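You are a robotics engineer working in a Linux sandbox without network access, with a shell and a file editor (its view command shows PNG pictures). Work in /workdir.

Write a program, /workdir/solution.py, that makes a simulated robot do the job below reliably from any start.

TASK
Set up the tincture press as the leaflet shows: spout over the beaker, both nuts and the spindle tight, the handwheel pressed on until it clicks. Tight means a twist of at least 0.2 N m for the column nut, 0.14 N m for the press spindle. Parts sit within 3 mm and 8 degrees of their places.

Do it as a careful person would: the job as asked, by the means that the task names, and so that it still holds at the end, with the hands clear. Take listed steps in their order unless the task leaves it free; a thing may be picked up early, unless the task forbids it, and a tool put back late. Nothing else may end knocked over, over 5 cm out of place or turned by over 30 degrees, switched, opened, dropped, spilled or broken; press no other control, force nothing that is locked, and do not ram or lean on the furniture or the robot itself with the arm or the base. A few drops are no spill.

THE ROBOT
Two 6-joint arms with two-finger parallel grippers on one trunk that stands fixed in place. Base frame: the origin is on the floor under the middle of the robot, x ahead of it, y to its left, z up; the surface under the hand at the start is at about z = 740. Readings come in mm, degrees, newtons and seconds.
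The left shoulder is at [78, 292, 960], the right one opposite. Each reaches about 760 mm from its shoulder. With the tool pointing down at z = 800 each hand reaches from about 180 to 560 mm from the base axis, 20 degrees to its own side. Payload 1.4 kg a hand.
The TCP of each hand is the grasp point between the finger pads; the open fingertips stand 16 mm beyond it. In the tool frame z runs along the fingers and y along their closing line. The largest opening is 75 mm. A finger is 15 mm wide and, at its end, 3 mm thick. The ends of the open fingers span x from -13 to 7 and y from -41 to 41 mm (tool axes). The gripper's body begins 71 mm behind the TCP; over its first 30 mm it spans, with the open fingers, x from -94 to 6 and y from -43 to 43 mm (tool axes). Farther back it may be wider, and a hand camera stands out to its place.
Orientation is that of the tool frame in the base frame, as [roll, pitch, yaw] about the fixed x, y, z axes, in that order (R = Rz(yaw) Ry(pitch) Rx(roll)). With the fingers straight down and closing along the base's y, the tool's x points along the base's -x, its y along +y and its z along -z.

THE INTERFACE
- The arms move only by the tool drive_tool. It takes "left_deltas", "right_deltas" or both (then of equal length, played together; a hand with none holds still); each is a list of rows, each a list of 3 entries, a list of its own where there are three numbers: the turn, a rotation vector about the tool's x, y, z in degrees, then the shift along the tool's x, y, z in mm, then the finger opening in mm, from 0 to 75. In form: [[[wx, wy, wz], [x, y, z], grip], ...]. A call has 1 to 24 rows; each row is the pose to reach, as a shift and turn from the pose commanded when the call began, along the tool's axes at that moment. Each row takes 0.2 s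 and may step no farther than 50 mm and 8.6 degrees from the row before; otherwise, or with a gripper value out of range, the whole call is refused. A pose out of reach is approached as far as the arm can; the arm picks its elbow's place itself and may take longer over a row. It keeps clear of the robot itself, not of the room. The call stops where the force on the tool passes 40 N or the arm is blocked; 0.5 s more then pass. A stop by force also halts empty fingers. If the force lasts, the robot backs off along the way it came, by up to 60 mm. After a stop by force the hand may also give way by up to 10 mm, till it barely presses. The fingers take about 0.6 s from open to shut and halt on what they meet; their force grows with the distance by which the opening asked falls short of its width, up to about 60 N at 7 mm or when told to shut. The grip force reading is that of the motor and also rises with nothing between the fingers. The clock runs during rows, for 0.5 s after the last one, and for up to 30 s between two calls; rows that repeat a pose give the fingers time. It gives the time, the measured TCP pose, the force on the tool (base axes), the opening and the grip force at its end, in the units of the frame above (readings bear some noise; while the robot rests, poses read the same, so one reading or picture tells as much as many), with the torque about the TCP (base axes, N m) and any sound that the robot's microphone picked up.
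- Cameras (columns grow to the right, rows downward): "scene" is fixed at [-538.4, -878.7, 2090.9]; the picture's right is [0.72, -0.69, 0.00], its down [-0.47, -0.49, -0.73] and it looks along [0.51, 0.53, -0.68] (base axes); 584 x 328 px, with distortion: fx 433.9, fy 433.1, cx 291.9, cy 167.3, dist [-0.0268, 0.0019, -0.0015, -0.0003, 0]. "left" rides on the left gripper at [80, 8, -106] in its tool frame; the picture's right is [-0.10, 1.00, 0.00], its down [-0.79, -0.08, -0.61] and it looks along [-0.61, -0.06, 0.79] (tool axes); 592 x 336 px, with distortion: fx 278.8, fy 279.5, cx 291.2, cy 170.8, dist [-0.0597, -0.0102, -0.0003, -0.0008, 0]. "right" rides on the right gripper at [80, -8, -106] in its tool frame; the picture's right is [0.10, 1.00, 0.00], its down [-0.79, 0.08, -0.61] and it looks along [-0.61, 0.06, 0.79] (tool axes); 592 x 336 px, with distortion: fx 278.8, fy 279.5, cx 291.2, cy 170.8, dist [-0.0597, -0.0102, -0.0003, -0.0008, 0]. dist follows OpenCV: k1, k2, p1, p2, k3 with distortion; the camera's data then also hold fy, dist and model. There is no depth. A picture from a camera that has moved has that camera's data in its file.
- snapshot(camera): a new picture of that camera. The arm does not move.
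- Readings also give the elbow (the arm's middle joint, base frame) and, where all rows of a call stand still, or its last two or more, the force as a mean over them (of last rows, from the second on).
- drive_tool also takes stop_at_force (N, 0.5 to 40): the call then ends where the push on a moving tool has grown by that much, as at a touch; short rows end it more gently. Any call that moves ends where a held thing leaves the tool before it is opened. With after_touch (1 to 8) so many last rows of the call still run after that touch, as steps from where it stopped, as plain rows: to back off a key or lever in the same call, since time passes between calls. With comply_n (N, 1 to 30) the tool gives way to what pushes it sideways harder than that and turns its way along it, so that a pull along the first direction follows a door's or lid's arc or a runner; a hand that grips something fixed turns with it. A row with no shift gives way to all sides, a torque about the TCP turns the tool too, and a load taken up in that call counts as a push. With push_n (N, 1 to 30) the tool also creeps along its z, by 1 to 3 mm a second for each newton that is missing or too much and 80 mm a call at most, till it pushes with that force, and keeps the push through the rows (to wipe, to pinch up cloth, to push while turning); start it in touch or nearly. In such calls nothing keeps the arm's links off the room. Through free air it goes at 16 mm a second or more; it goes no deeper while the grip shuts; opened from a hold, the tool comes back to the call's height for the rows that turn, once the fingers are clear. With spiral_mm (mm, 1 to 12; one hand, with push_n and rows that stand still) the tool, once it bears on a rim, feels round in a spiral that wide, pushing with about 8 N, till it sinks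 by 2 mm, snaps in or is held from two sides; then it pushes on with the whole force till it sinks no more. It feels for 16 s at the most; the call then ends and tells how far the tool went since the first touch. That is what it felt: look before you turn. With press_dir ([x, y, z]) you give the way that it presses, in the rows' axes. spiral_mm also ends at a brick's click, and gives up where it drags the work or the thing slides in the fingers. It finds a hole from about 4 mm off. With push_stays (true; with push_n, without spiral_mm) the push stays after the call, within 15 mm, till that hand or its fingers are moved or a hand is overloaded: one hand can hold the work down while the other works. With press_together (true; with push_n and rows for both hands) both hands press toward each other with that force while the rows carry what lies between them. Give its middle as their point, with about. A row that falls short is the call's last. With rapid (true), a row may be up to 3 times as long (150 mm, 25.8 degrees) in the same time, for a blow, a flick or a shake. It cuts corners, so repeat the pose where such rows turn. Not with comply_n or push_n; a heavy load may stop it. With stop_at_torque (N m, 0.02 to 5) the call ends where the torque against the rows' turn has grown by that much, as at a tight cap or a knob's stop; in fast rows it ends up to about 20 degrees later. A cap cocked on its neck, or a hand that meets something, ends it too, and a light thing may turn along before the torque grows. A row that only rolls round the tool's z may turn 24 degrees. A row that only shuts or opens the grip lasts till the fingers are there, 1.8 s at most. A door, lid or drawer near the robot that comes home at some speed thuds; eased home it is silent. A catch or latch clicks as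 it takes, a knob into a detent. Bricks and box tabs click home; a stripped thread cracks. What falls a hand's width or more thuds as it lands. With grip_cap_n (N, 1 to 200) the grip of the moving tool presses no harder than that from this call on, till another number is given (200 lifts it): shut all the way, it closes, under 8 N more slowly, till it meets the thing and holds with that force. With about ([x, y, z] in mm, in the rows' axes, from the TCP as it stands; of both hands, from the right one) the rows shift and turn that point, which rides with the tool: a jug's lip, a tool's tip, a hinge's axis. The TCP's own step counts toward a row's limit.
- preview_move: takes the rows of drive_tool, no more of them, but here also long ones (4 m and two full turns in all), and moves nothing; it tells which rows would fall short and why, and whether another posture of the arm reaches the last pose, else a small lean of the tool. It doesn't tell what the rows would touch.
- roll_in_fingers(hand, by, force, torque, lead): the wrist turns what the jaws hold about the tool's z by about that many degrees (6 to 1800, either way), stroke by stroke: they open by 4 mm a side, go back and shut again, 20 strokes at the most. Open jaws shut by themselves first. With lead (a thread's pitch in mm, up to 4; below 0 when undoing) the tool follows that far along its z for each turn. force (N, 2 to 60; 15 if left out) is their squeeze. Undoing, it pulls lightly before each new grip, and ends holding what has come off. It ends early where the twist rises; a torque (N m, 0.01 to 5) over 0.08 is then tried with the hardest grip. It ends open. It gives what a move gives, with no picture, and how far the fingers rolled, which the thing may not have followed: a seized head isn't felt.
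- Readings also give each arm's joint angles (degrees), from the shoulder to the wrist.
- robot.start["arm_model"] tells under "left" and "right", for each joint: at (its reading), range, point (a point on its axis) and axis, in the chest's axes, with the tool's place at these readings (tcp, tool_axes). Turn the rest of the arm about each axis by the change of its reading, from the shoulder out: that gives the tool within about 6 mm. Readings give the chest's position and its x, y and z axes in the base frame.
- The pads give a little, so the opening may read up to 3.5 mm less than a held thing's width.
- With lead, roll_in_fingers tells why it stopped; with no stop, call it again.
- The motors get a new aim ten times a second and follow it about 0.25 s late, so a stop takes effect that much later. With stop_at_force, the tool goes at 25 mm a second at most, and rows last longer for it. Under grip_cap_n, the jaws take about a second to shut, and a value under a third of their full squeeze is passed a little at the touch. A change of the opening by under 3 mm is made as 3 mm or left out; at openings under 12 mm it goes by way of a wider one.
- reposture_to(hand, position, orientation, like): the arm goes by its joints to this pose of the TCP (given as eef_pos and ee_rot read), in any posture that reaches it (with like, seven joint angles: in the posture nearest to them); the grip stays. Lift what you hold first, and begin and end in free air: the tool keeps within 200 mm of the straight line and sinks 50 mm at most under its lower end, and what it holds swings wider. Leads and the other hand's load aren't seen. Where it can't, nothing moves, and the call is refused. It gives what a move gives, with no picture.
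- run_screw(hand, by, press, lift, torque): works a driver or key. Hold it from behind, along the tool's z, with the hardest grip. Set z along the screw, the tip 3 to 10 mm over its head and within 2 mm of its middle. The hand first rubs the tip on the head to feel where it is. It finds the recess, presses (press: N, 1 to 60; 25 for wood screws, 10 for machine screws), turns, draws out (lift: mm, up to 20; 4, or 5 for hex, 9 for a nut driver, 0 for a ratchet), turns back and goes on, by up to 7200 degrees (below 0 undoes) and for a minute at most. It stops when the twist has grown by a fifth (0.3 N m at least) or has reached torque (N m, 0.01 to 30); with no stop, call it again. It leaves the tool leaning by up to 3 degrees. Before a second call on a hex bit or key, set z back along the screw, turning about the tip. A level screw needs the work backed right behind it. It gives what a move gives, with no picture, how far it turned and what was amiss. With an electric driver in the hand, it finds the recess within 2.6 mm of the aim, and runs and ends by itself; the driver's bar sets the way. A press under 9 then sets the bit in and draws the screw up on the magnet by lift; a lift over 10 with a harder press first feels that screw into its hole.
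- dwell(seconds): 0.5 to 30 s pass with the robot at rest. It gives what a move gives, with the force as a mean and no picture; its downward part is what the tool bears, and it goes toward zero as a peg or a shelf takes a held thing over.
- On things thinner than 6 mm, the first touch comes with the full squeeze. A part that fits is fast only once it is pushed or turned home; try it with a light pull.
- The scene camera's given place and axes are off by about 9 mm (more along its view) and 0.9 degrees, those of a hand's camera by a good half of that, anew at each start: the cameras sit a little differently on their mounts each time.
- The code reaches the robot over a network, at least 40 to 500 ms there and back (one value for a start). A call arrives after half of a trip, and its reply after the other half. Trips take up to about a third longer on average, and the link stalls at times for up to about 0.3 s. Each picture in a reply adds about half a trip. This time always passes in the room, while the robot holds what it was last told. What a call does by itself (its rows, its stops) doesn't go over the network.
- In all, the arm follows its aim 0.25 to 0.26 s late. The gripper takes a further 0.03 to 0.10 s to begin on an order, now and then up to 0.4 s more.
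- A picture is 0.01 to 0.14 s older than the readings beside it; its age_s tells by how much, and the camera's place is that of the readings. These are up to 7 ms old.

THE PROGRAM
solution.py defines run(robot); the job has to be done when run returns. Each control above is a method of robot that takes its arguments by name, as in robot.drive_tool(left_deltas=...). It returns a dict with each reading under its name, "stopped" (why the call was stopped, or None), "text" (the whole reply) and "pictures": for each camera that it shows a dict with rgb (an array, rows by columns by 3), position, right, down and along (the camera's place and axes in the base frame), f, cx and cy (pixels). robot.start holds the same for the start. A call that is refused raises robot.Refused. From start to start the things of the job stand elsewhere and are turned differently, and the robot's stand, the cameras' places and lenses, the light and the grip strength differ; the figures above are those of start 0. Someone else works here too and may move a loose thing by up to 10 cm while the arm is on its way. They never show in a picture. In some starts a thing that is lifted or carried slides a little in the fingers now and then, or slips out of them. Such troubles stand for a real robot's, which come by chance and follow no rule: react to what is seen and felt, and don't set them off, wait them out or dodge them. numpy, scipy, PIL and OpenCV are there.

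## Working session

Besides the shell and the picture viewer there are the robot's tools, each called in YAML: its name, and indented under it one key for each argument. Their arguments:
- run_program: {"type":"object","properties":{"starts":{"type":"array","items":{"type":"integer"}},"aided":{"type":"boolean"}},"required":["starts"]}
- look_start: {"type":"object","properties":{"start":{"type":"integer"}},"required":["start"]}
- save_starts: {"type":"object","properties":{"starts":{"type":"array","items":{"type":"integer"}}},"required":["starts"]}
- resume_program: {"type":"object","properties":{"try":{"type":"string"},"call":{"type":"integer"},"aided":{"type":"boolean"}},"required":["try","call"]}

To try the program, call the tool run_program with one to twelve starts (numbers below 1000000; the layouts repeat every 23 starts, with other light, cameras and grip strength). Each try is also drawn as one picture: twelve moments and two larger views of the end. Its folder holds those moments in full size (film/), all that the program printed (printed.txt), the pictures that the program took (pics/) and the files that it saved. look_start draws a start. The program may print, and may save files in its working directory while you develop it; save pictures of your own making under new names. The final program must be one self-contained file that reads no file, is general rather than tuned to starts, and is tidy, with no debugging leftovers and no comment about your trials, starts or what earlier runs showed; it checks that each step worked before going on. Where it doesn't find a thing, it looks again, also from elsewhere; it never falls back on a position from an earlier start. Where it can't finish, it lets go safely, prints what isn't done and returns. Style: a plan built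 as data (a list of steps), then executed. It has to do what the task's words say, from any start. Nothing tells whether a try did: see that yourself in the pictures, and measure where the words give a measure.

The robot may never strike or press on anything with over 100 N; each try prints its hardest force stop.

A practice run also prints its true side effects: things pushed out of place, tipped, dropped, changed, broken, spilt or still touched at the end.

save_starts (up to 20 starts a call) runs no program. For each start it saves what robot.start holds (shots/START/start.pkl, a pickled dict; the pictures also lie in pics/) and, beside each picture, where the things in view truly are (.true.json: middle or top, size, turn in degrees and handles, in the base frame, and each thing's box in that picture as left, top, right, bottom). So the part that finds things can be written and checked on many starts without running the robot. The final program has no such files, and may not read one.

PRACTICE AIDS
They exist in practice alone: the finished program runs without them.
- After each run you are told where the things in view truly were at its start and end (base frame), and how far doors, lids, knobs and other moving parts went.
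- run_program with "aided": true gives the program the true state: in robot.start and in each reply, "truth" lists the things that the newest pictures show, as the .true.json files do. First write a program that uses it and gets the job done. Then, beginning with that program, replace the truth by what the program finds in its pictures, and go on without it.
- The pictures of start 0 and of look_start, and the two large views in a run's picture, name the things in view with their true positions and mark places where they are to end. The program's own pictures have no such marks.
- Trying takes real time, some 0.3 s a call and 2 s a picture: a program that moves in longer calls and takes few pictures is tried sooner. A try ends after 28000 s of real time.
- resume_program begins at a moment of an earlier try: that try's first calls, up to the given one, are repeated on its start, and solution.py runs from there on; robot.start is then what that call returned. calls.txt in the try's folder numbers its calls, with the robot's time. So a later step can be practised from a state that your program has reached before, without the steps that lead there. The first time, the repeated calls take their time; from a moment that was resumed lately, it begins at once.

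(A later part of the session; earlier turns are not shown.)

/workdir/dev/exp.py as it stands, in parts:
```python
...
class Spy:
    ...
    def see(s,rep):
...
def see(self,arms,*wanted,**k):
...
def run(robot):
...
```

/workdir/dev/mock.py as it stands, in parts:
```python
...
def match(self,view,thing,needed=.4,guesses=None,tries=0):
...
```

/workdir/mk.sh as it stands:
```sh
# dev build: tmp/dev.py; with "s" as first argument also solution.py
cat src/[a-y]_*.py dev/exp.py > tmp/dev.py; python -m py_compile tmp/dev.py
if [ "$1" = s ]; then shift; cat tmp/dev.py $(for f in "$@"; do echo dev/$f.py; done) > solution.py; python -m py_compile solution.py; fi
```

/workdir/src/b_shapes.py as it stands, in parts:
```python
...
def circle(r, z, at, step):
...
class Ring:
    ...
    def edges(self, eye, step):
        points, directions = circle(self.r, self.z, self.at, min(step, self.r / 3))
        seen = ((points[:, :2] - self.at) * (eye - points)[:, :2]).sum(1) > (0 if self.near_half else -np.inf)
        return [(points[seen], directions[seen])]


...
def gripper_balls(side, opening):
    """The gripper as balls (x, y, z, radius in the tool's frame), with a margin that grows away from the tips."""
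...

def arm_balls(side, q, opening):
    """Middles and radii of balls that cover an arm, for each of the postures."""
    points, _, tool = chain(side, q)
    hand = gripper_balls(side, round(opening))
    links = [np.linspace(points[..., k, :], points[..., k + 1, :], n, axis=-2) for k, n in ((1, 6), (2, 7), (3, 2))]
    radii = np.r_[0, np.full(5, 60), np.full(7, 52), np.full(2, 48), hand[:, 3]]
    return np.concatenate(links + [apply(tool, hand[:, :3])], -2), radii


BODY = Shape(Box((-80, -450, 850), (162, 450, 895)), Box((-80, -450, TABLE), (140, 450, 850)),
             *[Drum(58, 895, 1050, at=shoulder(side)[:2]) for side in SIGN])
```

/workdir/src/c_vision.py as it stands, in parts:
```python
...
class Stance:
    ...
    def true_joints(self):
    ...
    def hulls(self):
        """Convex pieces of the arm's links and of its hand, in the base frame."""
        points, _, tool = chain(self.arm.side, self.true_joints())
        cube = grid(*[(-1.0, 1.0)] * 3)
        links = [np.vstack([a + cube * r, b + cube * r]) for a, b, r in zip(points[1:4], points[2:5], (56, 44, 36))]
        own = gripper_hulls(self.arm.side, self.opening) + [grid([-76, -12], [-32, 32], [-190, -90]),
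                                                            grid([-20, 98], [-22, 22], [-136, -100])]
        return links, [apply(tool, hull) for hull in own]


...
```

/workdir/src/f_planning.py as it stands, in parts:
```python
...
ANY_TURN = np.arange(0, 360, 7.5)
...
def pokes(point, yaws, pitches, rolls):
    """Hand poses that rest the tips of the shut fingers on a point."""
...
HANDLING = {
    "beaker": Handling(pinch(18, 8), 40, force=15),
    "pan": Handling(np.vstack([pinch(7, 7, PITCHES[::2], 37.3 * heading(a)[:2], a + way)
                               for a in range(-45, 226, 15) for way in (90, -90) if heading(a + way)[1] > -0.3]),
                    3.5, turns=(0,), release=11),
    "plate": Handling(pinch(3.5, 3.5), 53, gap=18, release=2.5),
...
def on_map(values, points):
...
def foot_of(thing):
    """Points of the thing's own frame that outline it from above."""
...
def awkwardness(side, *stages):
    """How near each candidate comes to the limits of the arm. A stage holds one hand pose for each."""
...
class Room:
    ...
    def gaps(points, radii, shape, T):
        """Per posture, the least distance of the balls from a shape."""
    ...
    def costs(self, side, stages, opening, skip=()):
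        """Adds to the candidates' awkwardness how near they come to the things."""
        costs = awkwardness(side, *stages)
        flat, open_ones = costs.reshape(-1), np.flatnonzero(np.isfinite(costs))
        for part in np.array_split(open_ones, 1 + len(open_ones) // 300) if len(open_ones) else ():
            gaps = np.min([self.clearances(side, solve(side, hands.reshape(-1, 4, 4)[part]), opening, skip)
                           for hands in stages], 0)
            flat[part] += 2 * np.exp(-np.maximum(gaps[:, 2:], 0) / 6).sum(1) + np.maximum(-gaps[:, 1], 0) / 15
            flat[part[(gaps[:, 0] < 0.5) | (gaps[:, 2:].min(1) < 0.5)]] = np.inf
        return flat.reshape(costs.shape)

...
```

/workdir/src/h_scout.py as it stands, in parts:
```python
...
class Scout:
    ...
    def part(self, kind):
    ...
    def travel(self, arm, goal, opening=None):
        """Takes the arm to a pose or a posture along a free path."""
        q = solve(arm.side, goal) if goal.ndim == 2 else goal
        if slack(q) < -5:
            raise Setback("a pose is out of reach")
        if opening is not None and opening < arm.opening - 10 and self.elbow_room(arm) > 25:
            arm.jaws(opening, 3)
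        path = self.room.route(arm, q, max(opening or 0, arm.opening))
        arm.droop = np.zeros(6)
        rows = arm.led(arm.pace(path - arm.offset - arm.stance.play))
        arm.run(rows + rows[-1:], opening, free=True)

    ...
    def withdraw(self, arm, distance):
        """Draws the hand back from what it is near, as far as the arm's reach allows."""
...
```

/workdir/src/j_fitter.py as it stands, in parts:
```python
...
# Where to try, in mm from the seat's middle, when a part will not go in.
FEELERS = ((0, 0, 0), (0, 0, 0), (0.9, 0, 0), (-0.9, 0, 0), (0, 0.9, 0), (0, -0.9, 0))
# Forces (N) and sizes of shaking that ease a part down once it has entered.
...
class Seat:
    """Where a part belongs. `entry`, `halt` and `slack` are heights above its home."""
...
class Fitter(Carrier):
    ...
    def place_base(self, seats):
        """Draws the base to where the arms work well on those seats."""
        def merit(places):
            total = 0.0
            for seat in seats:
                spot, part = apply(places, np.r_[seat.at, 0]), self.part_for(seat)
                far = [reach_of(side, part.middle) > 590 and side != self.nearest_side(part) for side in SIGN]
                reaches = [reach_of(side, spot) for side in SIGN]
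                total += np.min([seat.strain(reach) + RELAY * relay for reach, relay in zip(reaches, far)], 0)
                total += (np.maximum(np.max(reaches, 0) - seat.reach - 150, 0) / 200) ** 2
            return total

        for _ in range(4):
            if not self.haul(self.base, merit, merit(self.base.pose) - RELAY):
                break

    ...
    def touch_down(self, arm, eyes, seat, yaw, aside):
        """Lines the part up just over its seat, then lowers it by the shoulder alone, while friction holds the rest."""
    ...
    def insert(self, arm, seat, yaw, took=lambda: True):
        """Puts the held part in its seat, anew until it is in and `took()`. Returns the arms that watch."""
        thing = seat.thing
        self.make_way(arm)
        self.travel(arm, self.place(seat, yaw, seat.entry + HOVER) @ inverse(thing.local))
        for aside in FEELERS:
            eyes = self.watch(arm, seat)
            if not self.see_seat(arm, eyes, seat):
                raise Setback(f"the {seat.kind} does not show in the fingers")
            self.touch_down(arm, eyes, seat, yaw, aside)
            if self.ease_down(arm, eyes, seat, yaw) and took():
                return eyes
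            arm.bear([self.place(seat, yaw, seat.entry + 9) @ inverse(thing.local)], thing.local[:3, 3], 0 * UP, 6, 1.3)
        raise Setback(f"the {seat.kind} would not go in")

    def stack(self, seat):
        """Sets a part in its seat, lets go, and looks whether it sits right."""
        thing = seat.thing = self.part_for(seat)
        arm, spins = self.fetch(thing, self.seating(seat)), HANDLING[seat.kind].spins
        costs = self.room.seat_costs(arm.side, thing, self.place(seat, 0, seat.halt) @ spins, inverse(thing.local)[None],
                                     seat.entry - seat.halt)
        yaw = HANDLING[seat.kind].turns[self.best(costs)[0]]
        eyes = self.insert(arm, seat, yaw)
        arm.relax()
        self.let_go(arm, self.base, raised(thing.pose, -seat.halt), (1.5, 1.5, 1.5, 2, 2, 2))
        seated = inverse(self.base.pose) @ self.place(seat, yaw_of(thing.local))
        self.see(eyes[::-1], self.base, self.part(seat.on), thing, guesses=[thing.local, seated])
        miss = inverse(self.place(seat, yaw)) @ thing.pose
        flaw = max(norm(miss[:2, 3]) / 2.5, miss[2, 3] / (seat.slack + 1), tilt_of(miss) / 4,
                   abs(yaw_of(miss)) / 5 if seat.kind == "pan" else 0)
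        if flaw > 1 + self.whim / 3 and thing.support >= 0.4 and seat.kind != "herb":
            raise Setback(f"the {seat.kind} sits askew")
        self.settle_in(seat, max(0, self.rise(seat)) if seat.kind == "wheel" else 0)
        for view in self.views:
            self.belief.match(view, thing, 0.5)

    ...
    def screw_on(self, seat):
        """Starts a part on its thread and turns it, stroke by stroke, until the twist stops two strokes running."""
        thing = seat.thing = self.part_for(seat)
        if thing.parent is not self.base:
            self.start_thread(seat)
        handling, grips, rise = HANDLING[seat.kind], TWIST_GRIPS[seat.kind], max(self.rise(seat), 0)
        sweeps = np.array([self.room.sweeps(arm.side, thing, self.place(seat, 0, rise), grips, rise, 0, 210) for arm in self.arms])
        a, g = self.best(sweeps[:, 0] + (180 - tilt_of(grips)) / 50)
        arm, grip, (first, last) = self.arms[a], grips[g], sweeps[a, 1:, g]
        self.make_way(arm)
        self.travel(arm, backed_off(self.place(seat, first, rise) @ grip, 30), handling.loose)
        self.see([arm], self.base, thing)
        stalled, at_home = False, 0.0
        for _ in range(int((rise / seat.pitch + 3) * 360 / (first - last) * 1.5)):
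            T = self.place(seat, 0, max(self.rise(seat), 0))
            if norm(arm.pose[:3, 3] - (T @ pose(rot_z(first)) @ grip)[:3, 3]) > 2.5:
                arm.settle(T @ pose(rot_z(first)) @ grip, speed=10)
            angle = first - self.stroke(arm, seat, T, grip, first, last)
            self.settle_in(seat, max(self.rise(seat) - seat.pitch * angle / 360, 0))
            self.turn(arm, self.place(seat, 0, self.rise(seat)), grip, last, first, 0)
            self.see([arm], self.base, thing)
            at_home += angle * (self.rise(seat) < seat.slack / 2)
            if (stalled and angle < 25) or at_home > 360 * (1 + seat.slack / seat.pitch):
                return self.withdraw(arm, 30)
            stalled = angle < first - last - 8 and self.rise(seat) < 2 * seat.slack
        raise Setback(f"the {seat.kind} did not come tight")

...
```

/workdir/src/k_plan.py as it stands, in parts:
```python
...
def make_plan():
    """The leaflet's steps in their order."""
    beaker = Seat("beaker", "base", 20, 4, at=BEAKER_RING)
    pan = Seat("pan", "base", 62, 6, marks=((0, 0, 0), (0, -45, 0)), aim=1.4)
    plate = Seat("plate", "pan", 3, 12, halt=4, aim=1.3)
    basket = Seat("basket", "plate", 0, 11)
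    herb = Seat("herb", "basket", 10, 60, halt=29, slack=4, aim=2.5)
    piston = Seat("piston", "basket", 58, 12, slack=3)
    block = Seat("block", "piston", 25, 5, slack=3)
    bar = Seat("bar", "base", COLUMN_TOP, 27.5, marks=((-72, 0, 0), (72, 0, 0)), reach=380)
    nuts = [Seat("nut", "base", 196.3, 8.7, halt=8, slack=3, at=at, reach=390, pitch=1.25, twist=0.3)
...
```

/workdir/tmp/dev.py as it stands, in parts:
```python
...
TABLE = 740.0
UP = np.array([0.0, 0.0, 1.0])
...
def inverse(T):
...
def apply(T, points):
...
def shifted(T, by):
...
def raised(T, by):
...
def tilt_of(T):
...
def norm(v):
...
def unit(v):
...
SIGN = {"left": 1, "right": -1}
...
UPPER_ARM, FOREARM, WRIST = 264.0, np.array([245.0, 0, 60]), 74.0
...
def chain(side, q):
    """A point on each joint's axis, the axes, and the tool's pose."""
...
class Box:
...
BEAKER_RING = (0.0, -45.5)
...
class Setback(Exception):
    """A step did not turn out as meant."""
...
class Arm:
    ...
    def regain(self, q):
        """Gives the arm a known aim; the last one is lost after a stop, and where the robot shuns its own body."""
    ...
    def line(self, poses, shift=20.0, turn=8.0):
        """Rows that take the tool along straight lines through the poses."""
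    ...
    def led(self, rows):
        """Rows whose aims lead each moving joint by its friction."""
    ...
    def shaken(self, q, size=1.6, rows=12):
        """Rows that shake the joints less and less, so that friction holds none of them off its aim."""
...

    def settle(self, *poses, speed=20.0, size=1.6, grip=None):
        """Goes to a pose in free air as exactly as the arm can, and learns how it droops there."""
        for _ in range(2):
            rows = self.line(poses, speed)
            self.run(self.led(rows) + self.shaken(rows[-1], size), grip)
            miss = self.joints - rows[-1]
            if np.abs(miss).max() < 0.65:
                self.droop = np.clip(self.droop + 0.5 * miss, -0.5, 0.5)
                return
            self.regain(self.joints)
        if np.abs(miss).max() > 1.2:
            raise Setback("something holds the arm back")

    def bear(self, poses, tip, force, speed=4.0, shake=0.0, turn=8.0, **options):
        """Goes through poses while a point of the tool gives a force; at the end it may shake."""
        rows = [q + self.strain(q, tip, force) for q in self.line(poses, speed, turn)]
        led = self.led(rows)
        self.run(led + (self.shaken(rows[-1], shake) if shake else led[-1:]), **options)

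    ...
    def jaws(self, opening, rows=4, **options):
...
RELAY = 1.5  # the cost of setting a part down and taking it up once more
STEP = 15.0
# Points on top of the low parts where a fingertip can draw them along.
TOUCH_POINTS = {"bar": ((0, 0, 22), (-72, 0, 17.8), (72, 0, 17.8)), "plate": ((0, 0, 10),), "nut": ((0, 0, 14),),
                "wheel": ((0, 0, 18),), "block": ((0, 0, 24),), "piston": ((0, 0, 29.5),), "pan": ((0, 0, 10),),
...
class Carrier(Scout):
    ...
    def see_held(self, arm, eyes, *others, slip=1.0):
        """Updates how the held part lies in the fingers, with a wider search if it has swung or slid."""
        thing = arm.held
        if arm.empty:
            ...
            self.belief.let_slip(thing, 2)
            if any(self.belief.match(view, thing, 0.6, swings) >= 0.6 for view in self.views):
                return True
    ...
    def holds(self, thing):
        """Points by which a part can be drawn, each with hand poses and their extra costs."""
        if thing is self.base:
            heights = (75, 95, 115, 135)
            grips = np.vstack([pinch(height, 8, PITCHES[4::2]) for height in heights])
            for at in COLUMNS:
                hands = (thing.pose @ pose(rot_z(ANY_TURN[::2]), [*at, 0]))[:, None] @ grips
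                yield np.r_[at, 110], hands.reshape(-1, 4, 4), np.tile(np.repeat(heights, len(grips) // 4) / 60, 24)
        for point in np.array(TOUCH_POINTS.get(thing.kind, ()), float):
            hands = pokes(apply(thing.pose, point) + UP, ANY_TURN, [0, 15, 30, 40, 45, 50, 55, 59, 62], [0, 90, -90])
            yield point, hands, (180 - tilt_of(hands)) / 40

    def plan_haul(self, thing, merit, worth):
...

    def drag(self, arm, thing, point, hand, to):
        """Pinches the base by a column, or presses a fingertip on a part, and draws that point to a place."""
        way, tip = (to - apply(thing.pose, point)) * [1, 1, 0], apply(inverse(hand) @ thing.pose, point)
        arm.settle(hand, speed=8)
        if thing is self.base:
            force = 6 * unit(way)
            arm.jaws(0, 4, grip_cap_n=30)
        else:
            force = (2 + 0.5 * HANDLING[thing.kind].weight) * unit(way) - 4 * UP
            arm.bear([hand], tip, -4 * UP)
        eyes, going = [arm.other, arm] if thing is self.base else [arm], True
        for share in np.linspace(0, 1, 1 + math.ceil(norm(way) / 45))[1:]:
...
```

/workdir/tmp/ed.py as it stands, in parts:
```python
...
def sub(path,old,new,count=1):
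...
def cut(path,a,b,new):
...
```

View /workdir/tmp/a.png

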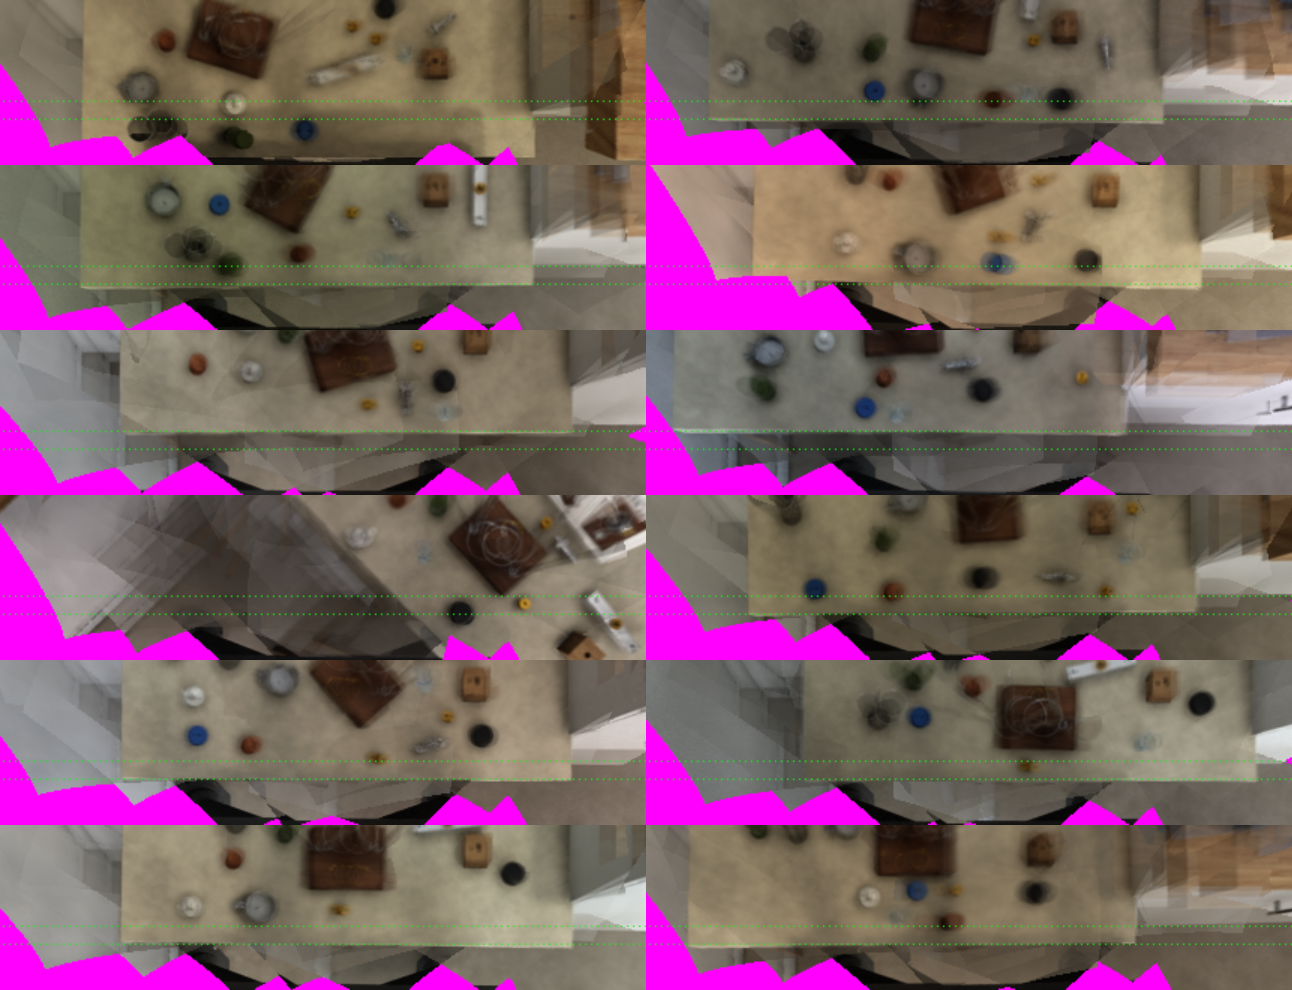

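```bash
cd /workdir/tmp; cat > e15.py <<'E'
from ed import *
# 1 beaker
sub('b_','points, directions = circle(self.r, self.z, self.at, min(step, self.r / 3))','points, directions = circle(self.r, self.z, self.at, min(step / (1 + (self.look == STRIPE)), self.r / 3))')
sub('i_','''            if any(self.belief.match(view, thing, 0.6, swings) >= 0.6 for view in self.views):''','''            needed = max(0.6, 1.35 * thing.support)
            if any(self.belief.match(view, thing, needed, swings) >= needed for view in self.views):''')
sub('k_','Seat("beaker", "base", 20, 4, at=BEAKER_RING)','Seat("beaker", "base", 20, 4, slack=2.5, at=BEAKER_RING)')
# 2 settle
cut('e_','    def settle(self','    def bear(self','''    def settle(self, T, speed=20.0):
        """Goes to a pose in free air as exactly as the arm can, and learns how it droops there."""
        for attempt in range(3):
            rows = self.line([T], speed)
            self.run(self.led(rows) + self.shaken(rows[-1], 1.6))
            miss = self.joints - rows[-1]
            if np.abs(miss).max() < 0.65:
                self.droop = np.clip(self.droop + 0.5 * miss, -1.2, 1.2)
                return
            if np.abs(miss).max() < 1.4:
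                self.droop = np.clip(self.droop + 0.8 * miss, -1.2, 1.2)
            elif attempt < 2:
                self.regain(self.joints)
            else:
                raise Setback("something holds the arm back")

''')
sub('h_','        arm.droop = np.zeros(6)\n','        arm.droop = 0.6 * arm.droop\n')
# 3 arm model
cut('b_','def arm_balls(','BODY = ','''def wrist_motor(side, points, axes):
    """Points in the motor that stands out from the wrist, and in its bracket."""
    out, up = SIGN[side] * axes[..., 4, :], (points[..., 3, :] - points[..., 4, :]) / WRIST
    return np.stack([points[..., 4, :] + a * out + b * up for a, b in ((35, 0), (62, 0), (55, 40))], -2)


def arm_balls(side, q, opening):
    """Middles and radii of balls that cover an arm, for each of the postures."""
    points, axes, tool = chain(side, q)
    hand = gripper_balls(side, round(opening))
    links = [np.linspace(points[..., k, :], points[..., k + 1, :], n, axis=-2) for k, n in ((1, 6), (2, 7), (3, 2))]
    radii = np.r_[0, np.full(5, 60), np.full(7, 52), np.full(2, 48), np.full(3, 39), hand[:, 3]]
    return np.concatenate(links + [wrist_motor(side, points, axes), apply(tool, hand[:, :3])], -2), radii


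''')
sub('b_','''Box((-80, -450, TABLE), (140, 450, 850)),
''','''Box((-80, -450, TABLE), (140, 450, 850)),
             Box((-200, -110, 895), (60, 110, 2000)),
''')
sub('c_','''        points, _, tool = chain(self.arm.side, self.true_joints())
        cube''','''        points, axes, tool = chain(self.arm.side, self.true_joints())
        cube''')
sub('c_','''(56, 44, 36))]
''','''(56, 44, 36))]
        links.append(np.vstack(wrist_motor(self.arm.side, points, axes)[:, None] + cube * 26))
''')
# 4 soft overlaps
sub('f_','''        """Adds to the candidates' awkwardness how near they come to the things."""
        costs = awkwardness(side, *stages)
''','''        """Adds to the candidates' awkwardness how near they come to the things. A grip once taken may graze them."""
        costs, graze = awkwardness(side, *stages), 4 * any(isinstance(thing.parent, Arm) for thing in skip)
''')
sub('f_','''            flat[part[(gaps[:, 0] < 0.5) | (gaps[:, 2:].min(1) < 0.5)]] = np.inf
''','''            overlap = 0.5 - np.minimum(gaps[:, 0], gaps[:, 2:].min(1))
            flat[part] += np.where(overlap > graze, np.inf, 1.5 * overlap.clip(0))
''')
# 5 fingertip in a hole
sub('i_','''# Points on top of the low parts where a fingertip can draw them along.''','''# Points on top of the low parts, most of them in holes, where a fingertip can draw them along.''')
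sub('i_','''            hands = pokes(apply(thing.pose, point) + UP, ANY_TURN, [0, 15, 30, 40, 45, 50, 55, 59, 62], [0, 90, -90])
            yield point, hands, (180 - tilt_of(hands)) / 40
''','''            hands = pokes(apply(thing.pose, point) + UP, ANY_TURN, [0, 15, 30, 38, 45, 50, 55, 59, 62],
                          [0, 45, -45, 65, -65, 110, -110])
            steepness = apply(hands, FINGER_WAIST)[..., 2].min(1) - apply(thing.pose, point)[2]
            yield point, hands, (180 - tilt_of(hands)) / 80 + 2.5 * np.exp(-steepness / 7)
''')
sub('i_','''STEP = 15.0
''','''STEP = 15.0
FINGER_WAIST = np.array([[7, 7, -10], [7, -7, -10], [-29, 4, -10], [-29, -4, -10]])
''')
sub('i_','''        arm.settle(hand, speed=8)
        if thing is self.base:
            force = 6 * unit(way)
            arm.jaws(0, 4, grip_cap_n=30)
        else:
            force = (2 + 0.5 * HANDLING[thing.kind].weight) * unit(way) - 4 * UP
            arm.bear([hand], tip, -4 * UP)
''','''        if thing is self.base:
            force = 6 * unit(way)
            arm.settle(hand, speed=8)
            arm.jaws(0, 4, grip_cap_n=30)
        else:
            force, hand = (4 + 0.5 * HANDLING[thing.kind].weight) * unit(way) - 8 * UP, self.poke(arm, thing, hand, way)
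''')
sub('i_','''    def drag(self''','''    def poke(self, arm, thing, hand, way):
        """Presses a fingertip on a part, a little short of its point, so that drawing it lets it sink into the hole."""
        hold = inverse(thing.pose) @ shifted(hand, -2 * unit(way))
        for rise in (7, 3):
            arm.settle(raised(thing.pose @ hold, rise), speed=8)
            self.see([arm], thing)
        arm.bear([raised(thing.pose @ hold, -2)], 16 * UP, -8 * UP)
        return raised(thing.pose @ hold, -2)

    def drag(self''')
# 6 base on the table
sub('j_','''            total = 0.0
            for seat in seats:''','''            overhang = on_map(self.room.off_table, apply(places, foot_of(self.base))).max(-1)
            total = (np.maximum(overhang - 3, 0) / 7) ** 2
            for seat in seats:''')
sub('j_','''        """Draws the base to where the arms work well on those seats."""''','''        """Draws the base to where the arms work well on those seats and all of it is surely on the table."""''')
sub('j_','FEELERS = ((0, 0, 0), (0, 0, 0), (0.9, 0, 0), (-0.9, 0, 0), (0, 0.9, 0), (0, -0.9, 0))','FEELERS = ((0, 0, 0), (0, 0, 0), (1, 0, 0), (-1, 0, 0), (0, 1, 0), (0, -1, 0))')
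sub('j_','            self.touch_down(arm, eyes, seat, yaw, aside)','            self.touch_down(arm, eyes, seat, yaw, (1 + self.whim) * np.array(aside))')
# 7
sub('j_','norm(miss[:2, 3]) / 2.5','norm(miss[:2, 3]) / 4')
sub('j_','        stalled, at_home = False, 0.0\n','        stalls, at_home = 0, 0.0\n')
sub('j_','''            if (stalled and angle < 25) or at_home > 360 * (1 + seat.slack / seat.pitch):
                return self.withdraw(arm, 30)
            stalled = angle < first - last - 8 and self.rise(seat) < 2 * seat.slack
''','''            stalls = (stalls + 1) * (angle < first - last - 8 and self.rise(seat) < 2 * seat.slack)
            if stalls >= (2 if angle < 25 else 3) or at_home > 360 * (1 + seat.slack / seat.pitch):
                return self.withdraw(arm, 30)
''')
sub('j_','until the twist stops two strokes running.','until the twist stops one stroke after the other.')
E
python e15.py; cd ..; grep -n "settle(" src/*.py; sh mk.sh; cat dev/mock.py | head -140
```

```text
src/e_arms.py:164:    def settle(self, T, speed=20.0):
src/i_carrier.py:64:            arm.settle(thing.pose @ grip)
src/i_carrier.py:242:            arm.settle(raised(thing.pose @ hold, rise), speed=8)
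src/i_carrier.py:252:            arm.settle(hand, speed=8)
src/j_fitter.py:98:            arm.settle(forward(arm.side, q + [0, 6 / arc[2], 0, 0, 0, 0]), speed=8)
src/j_fitter.py:216:                arm.settle(T @ pose(rot_z(first)) @ grip, speed=10)
src/j_fitter.py:258:        arm.settle(thing.pose @ hold, speed=6)
# kinematic stand-in for the robot: python dev/mock.py LAYOUT; runs solution.py in tmp/mock/LAYOUT
import os;os.environ['OPENBLAS_NUM_THREADS']=os.environ['OMP_NUM_THREADS']='1'
import sys,pickle,time,types,numpy as np,cv2;cv2.setNumThreads(1);sys.path.insert(0,'/workdir/dev')
from truth import truth,KIND
L=int(sys.argv[1]);d=f'/workdir/tmp/mock/{L}';os.makedirs(d,exist_ok=True);os.chdir(d)
S=types.ModuleType('S');sys.modules['S']=S;exec(compile(open(os.environ.get('SOL','/workdir/tmp/dev.py')).read(),'/workdir/tmp/dev.py','exec'),S.__dict__);globals().update({k:v for k,v in S.__dict__.items() if k[0]!='_' and k not in('KIND','d','S','L')})
NAME={v:k for k,v in KIND.items()};rng=np.random.default_rng(L)
HOME=dict(beaker=[(0,-45.5,20)],pan=[(0,22,62)],plate=[(0,22,65)],basket=[(0,22,65)],herb=[(0,22,75)],piston=[(0,22,123)],block=[(0,22,148)],bar=[(0,22,178.5)],nut=[(72,22,196.3),(-72,22,196.3)],spindle=[(0,22,163.5)],wheel=[(0,22,239)])
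import warnings;warnings.simplefilter('ignore',UserWarning)
ENTRY=dict(beaker=4,pan=6,plate=12,basket=12,herb=60,piston=12,block=5,bar=26.5,nut=8.7,spindle=37,wheel=10)
class Mock:
    class Refused(Exception):pass
    def __init__(s):
        s.start=pickle.load(open(f'/workdir/shots/{L%23}/start.pkl','rb'));s.t=0;s.n=0;s.pics=0;s.q={h:read_joints(s.start,h) for h in SIGN};s.cmd={h:forward(h,s.q[h]) for h in SIGN};s.op={h:75. for h in SIGN};s.held={h:None for h in SIGN};s.things=[];s.said=set();s.cpu=time.process_time();s.on={};s.poke=None;s.snapped=False;s.low=np.zeros(3)
        s.mount={h:inverse(s.cmd[h])@picture_pose(s.start['pictures'][h]) for h in SIGN}
        for k,x,y,yaw in truth(L):
            if k=='leaflet':continue
            T=on_table(x,y,yaw)
            if k=='pan':T=T@pose(p=[0,11.6,0])
            if k=='spindle':T=lying(k,x,y,yaw)
            s.things.append(Thing(k,T))
        s.base=[t for t in s.things if t.kind=='base'][0];s.start['truth']=s.truth();s.victim=rng.choice([t for t in s.things if t.kind in HOME]) if L>=23 else None
    def truth(s):
        o=[]
        for t in s.things:
            T=t.pose;c=apply(T,np.array([0,-11.6,11.])) if t.kind=='pan' else t.middle;o.append(dict(name=NAME[t.kind],centre=c.round().tolist(),yaw=round(float(bearing(-T[:3,2]) if t.kind=='spindle' and tilt_of(T)>45 else yaw_of(T))),tilt=round(float(tilt_of(T)))))
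        return o
    def say(s,key,*a):
        if key not in s.said:s.said.add(key);S.note('MOCK',*key,*a)
    def reply(s,text=''):
        r=dict(stopped=None,text=text,time_s=s.t,truth=s.truth())
        for h in SIGN:T=forward(h,s.q[h]);r.update({h+'_eef_pos':T[:3,3].tolist(),h+'_ee_rot':Rotation.from_matrix(T[:3,:3]).as_euler('xyz',degrees=True).tolist(),h+'_opening':s.op[h],h+'_grasp_force':0,h+'_torque':[0,0,0],h+'_ft_force':[0,0,0]})
        return r
    def tick(s,dt):s.n+=1;c=time.process_time();s.t+=dt+c-s.cpu;s.cpu=c
    def snapshot(s,camera):
        s.tick(.4);s.pics+=1;p=dict(s.start['pictures'][camera])
        if camera!='scene':C=forward(camera,s.q[camera])@s.mount[camera];p.update(position=C[:3,3],right=C[:3,0],down=C[:3,1],along=C[:3,2])
        return dict(pictures={camera:p},text='',stopped=None,truth=s.truth())
    def reposture_to(s,hand,position,orientation,like=None):
        s.tick(1);s.go(hand,pose(Rotation.from_euler('xyz',orientation,degrees=True).as_matrix(),position),s.op[hand] if not s.held[hand] else 0,True);return s.reply()
    def home(s,t):
        p=apply(inverse(s.base.pose),t.position)
        return next((np.array(x) for x in HOME.get(t.kind,[]) if norm(p[:2]-x[:2])<5),None)
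    def go(s,h,T,grip,exact=False):
        s.cmd[h]=T;q=solve(h,T);q0=s.q[h]
        if slack(q)<-6.5:s.say(('beyond reach',h,s.n//5),q.round())
        arm=W.w.arms[h=='right'];q=np.clip(q,LOW,HIGH)+arm.sag-arm.droop;fr=DRAG*arm.friction*(not exact);s.q[h]=np.clip(q0,q-fr,q+fr);H=forward(h,s.q[h]);text='';t=s.held[h][0] if s.held[h] else None
        v=s.victim
        if v is not None and s.n>25 and norm(H[:3,3]-v.middle)<160 and W.tag==v.kind:
            s.victim=None
            for _ in range(99):
                N=shifted(v.pose,rng.uniform(60,100)*heading(rng.uniform(0,360)));P=apply(N,v.shape.skin)
                if on_map(W.w.room.off_table,P).max()<10 and all(o.shape.distance(apply(inverse(o.pose),P)).min()>15 for o in s.things if o is not v):v.local=N;S.note('SOMEONE',v.kind);break
        if t is not None:
            _,local,width=s.held[h];N=H@local;x=s.home(t)
            if t is s.base:
                c=apply(inverse(local),np.array([0,0,5.]));a=apply(t.pose,c);b=apply(H,np.array([0,0,5.]));J=twists(h,s.q[h],b)[:3];C=J@(np.degrees(J).T/1000/STIFFNESS[:,None]);F=np.linalg.solve(C,b-a);F*=min(1,6.5/(norm(F[:2])+1e-9));t.local=drawn(t.shape,t.pose,c,(b-a-C@F)*[1,1,0]);s.q[h]=s.q[h]-np.degrees(J).T@F/1000/STIFFNESS
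            elif t.kind in('nut','spindle') and x is not None and t.position[2]-TABLE-x[2]<(8.8 if t.kind=='nut' else 20.5) and (t in s.on or N[2,3]<t.position[2]):
                z=s.on.setdefault(t,8.7 if t.kind=='nut' else 20);a=wrap(yaw_of(N)-yaw_of(t.pose));z2=z+a/360*(1.25 if t.kind=='nut' else 5);B=s.base.pose
                s.on[t]=max(z2,0);P=pose(rot_z(yaw_of(N)),apply(B,x+[0,0,s.on[t]]));s.tight=z<=0 and a<-1;s.q[h]=solve(h,P@inverse(local));t.parent=s.base;t.local=inverse(B)@P
            else:
                floor=TABLE-apply(N,t.shape.skin)[:,2].min()
                if x is not None and t.position[2]>TABLE+10 and N[2,3]<TABLE+x[2]+ENTRY[t.kind]:
                    floor=TABLE+x[2]-N[2,3];N=pose(rot_z(yaw_of(N)),apply(s.base.pose,x+[0,0,max(0,-floor)]));s.q[h]=solve(h,N@inverse(local))
                elif floor>0:N=raised(N,floor);s.q[h]=solve(h,N@inverse(local))
                t.parent=None;t.local=N
            if grip>width+1:
                s.held[h]=None;x=s.home(t)
                if t is s.base or t in s.on:pass
                elif x is not None:t.local=pose(rot_z(yaw_of(inverse(s.base.pose)@t.pose)),x);t.parent=s.base
                else:
                    fall=apply(t.pose,t.shape.skin)[:,2].min()-TABLE
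                    if fall>8:s.say(('DROPPED',t.kind,s.n),round(fall))
                    t.local=raised(t.pose,-fall) if t.kind=='spindle' else on_table(*t.position[:2],yaw_of(t.pose))
        elif s.op[h]<1:
            tips=apply(H,grid([-8.,0,7],[-3,0,3],[16]));low=tips[tips[:,2]<tips[:,2].min()+.5].mean(0)
            if s.poke and s.poke[0]==h:
                _,t,pt=s.poke;top=apply(t.pose,pt)
                if low[2]>top[2]+1.5:s.poke=None
                else:
                    J=twists(h,q0,top)[:3];C=J@(np.degrees(J).T/1000/STIFFNESS[:,None]);d=low-top;F=np.linalg.solve(C,d);lat=norm(F[:2]);mu=.5*HANDLING[t.kind].weight+.3*max(-F[2],0)
                    if t.parent is None and lat>mu:
                        F[:2]*=mu/lat;F[2]=(d[2]-C[2,:2]@F[:2])/C[2,2];t.local=drawn(t.shape,t.pose,pt,(d-C@F)*[1,1,0])
                    s.q[h]=s.q[h]-np.degrees(J).T@F/1000/STIFFNESS
                    if t.parent is None:pass
                    elif F[2]<-17 and not s.snapped:s.snapped=True;text='heard: snap\n'
            else:
                for t in sorted(s.things,key=lambda t:t.middle[2]):
                    for pt in np.array(TOUCH_POINTS.get(t.kind,()),float):
                        if norm(apply(t.pose,pt)-s.low)<5 and low[2]-apply(t.pose,pt)[2]<-1:s.poke=(h,t,pt);s.q[h]=q0;low=s.low
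            s.low=low
        if s.held[h] is None:
            if grip<s.op[h]-.5:
                ys=np.arange(-s.op[h]/2,s.op[h]/2,.25);pad=np.array([[[x,y,z] for y in ys] for x,z in((0,12),(0,4),(-8,4),(-3,-4),(5,8),(-8,12))])
                for t in sorted(s.things,key=lambda t:t.kind in('base','bar')):
                    hit=ys[(t.shape.distance(apply(inverse(t.pose)@H,pad.reshape(-1,3)))<.1).reshape(6,-1).any(0)]
                    if len(hit) and hit[-1]-hit[0]>grip:
                        grip=hit[-1]-hit[0];s.held[h]=(t,shifted(inverse(H)@t.pose,[0,-(hit[0]+hit[-1])/2*(t.parent is None and t is not s.base),0]),grip);break
            s.op[h]=grip
        P,R=arm_balls(h,s.q[h],s.op[h]);o=[k for k in SIGN if k!=h][0];P2,R2=arm_balls(o,s.q[o],s.op[o]);a,b=R>5,R2>5;tag=W.tag
        gap=(norm(P[a][:,None]-P2[b])-R[a][:,None]-R2[b]).min()
        if gap<58:s.say(('arms near',tag),round(gap))
        gap=(BODY.distance(P[6:])-R[6:]-np.where(R[6:]>34,16,0)).min()
        if gap<0:s.say(('platform',tag),round(gap))
        for t in s.things:
            if not(s.held[h] and t is s.held[h][0]) and not(s.poke and s.poke[1] is t) and (gap:=(t.shape.distance(apply(inverse(t.pose),P))-R).min())<-1.5 and t.kind!=tag:s.say(('touch',t.kind,tag),round(gap,1))
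            m=s.held[h][0] if s.held[h] else s.poke[1] if s.poke else None
            if m and t is not m and t.parent is None and t is not s.base and (t.shape.distance(apply(inverse(t.pose)@m.pose,m.shape.skin)).min()<0 or m.shape.distance(apply(inverse(m.pose),t.skin)).min()<0):s.say(('load hits',t.kind,tag))
        return text
    def drive_tool(s,left_deltas=None,right_deltas=None,**k):
        rows={h:r for h,r in(('left',left_deltas),('right',right_deltas)) if r};C={h:s.cmd[h] for h in rows};n=len(next(iter(rows.values())));assert 1<=n<=24;text=''
        for i in range(n):
            for h,r in rows.items():
                T=C[h]@pose(rot(r[i][0]),r[i][1]);assert row_length(s.cmd[h],T,50,8.6)<=1 and 0<=r[i][2]<=75,'row too long';s.tight=False;text+=s.go(h,T,r[i][2])
                if s.tight and k.get('stop_at_torque'):s.cmd[h]=forward(h,s.q[h]);s.tick(.2*i+.75);return dict(s.reply(text),stopped='torque')
        s.tick(.2*n+.75);return s.reply(text)
M=Mock()
def adopt(thing,c):
    T=c.pose
    if thing.kind not in('base','bar','pan','rest'):z=thing.pose[:3,2];a=np.cross(z,T[:3,2]);T=pose(rot(np.degrees(a))@thing.pose[:3,:3],T[:3,3])
    elif thing.kind=='bar' and T[:3,0]@thing.pose[:3,0]<0:T=T@pose(rot_z(180))
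    return T
def match(self,view,thing,needed=.4,guesses=None,tries=0):
    if len(view.outline(thing,self.things)[0])<14:return 0.
    c=min([t for t in M.things if t.kind==thing.kind],key=lambda t:norm(t.middle-thing.middle))
    if norm(c.middle-thing.middle)>(14 if thing.kind!='herb' else 25):return .1
    T=adopt(thing,c);thing.local=T if thing.parent is None else inverse(thing.parent.pose)@T;self.reset(thing,np.full(6,.3));return .8
def pick_out(belief,views,thing,allowed):
    for c in M.things:
        if c.kind==thing.kind and c.parent is None and on_map(allowed,c.middle) and not any(o is not thing and o.kind==c.kind and norm(o.middle-c.middle)<15 for o in belief.things) and any(len(v.outline(c,M.things)[0])>=14 for v in views):
            belief.put(thing,None,c.pose if thing not in belief.things or thing.kind=='spindle' else adopt(thing,c),np.full(6,.3));thing.support=.8;return True,[]
    return False,[]
S.Belief.match=match;S.Belief.find_spout=lambda *a:9.;S.find_mount=lambda views,nominal:nominal;S.line_up=S.table_tone=lambda *a:None;S.pick_out=pick_out;W.keep=bool(os.environ.get('KEEP'))
if os.environ.get('PROF'):
    import cProfile,pstats;pr=cProfile.Profile();pr.runcall(S.run,M);pstats.Stats(pr).sort_stats('cumtime').print_stats(45)
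else:S.run(M)
print(f'L{L} t {M.t:.0f} calls {M.n} pics {M.pics} cpu {time.process_time():.0f} not home:',[t.kind for t in M.things if t.kind in HOME and (t.parent is None or M.on.get(t,0)>0.2)],'' if M.snapped else 'no snap')
```

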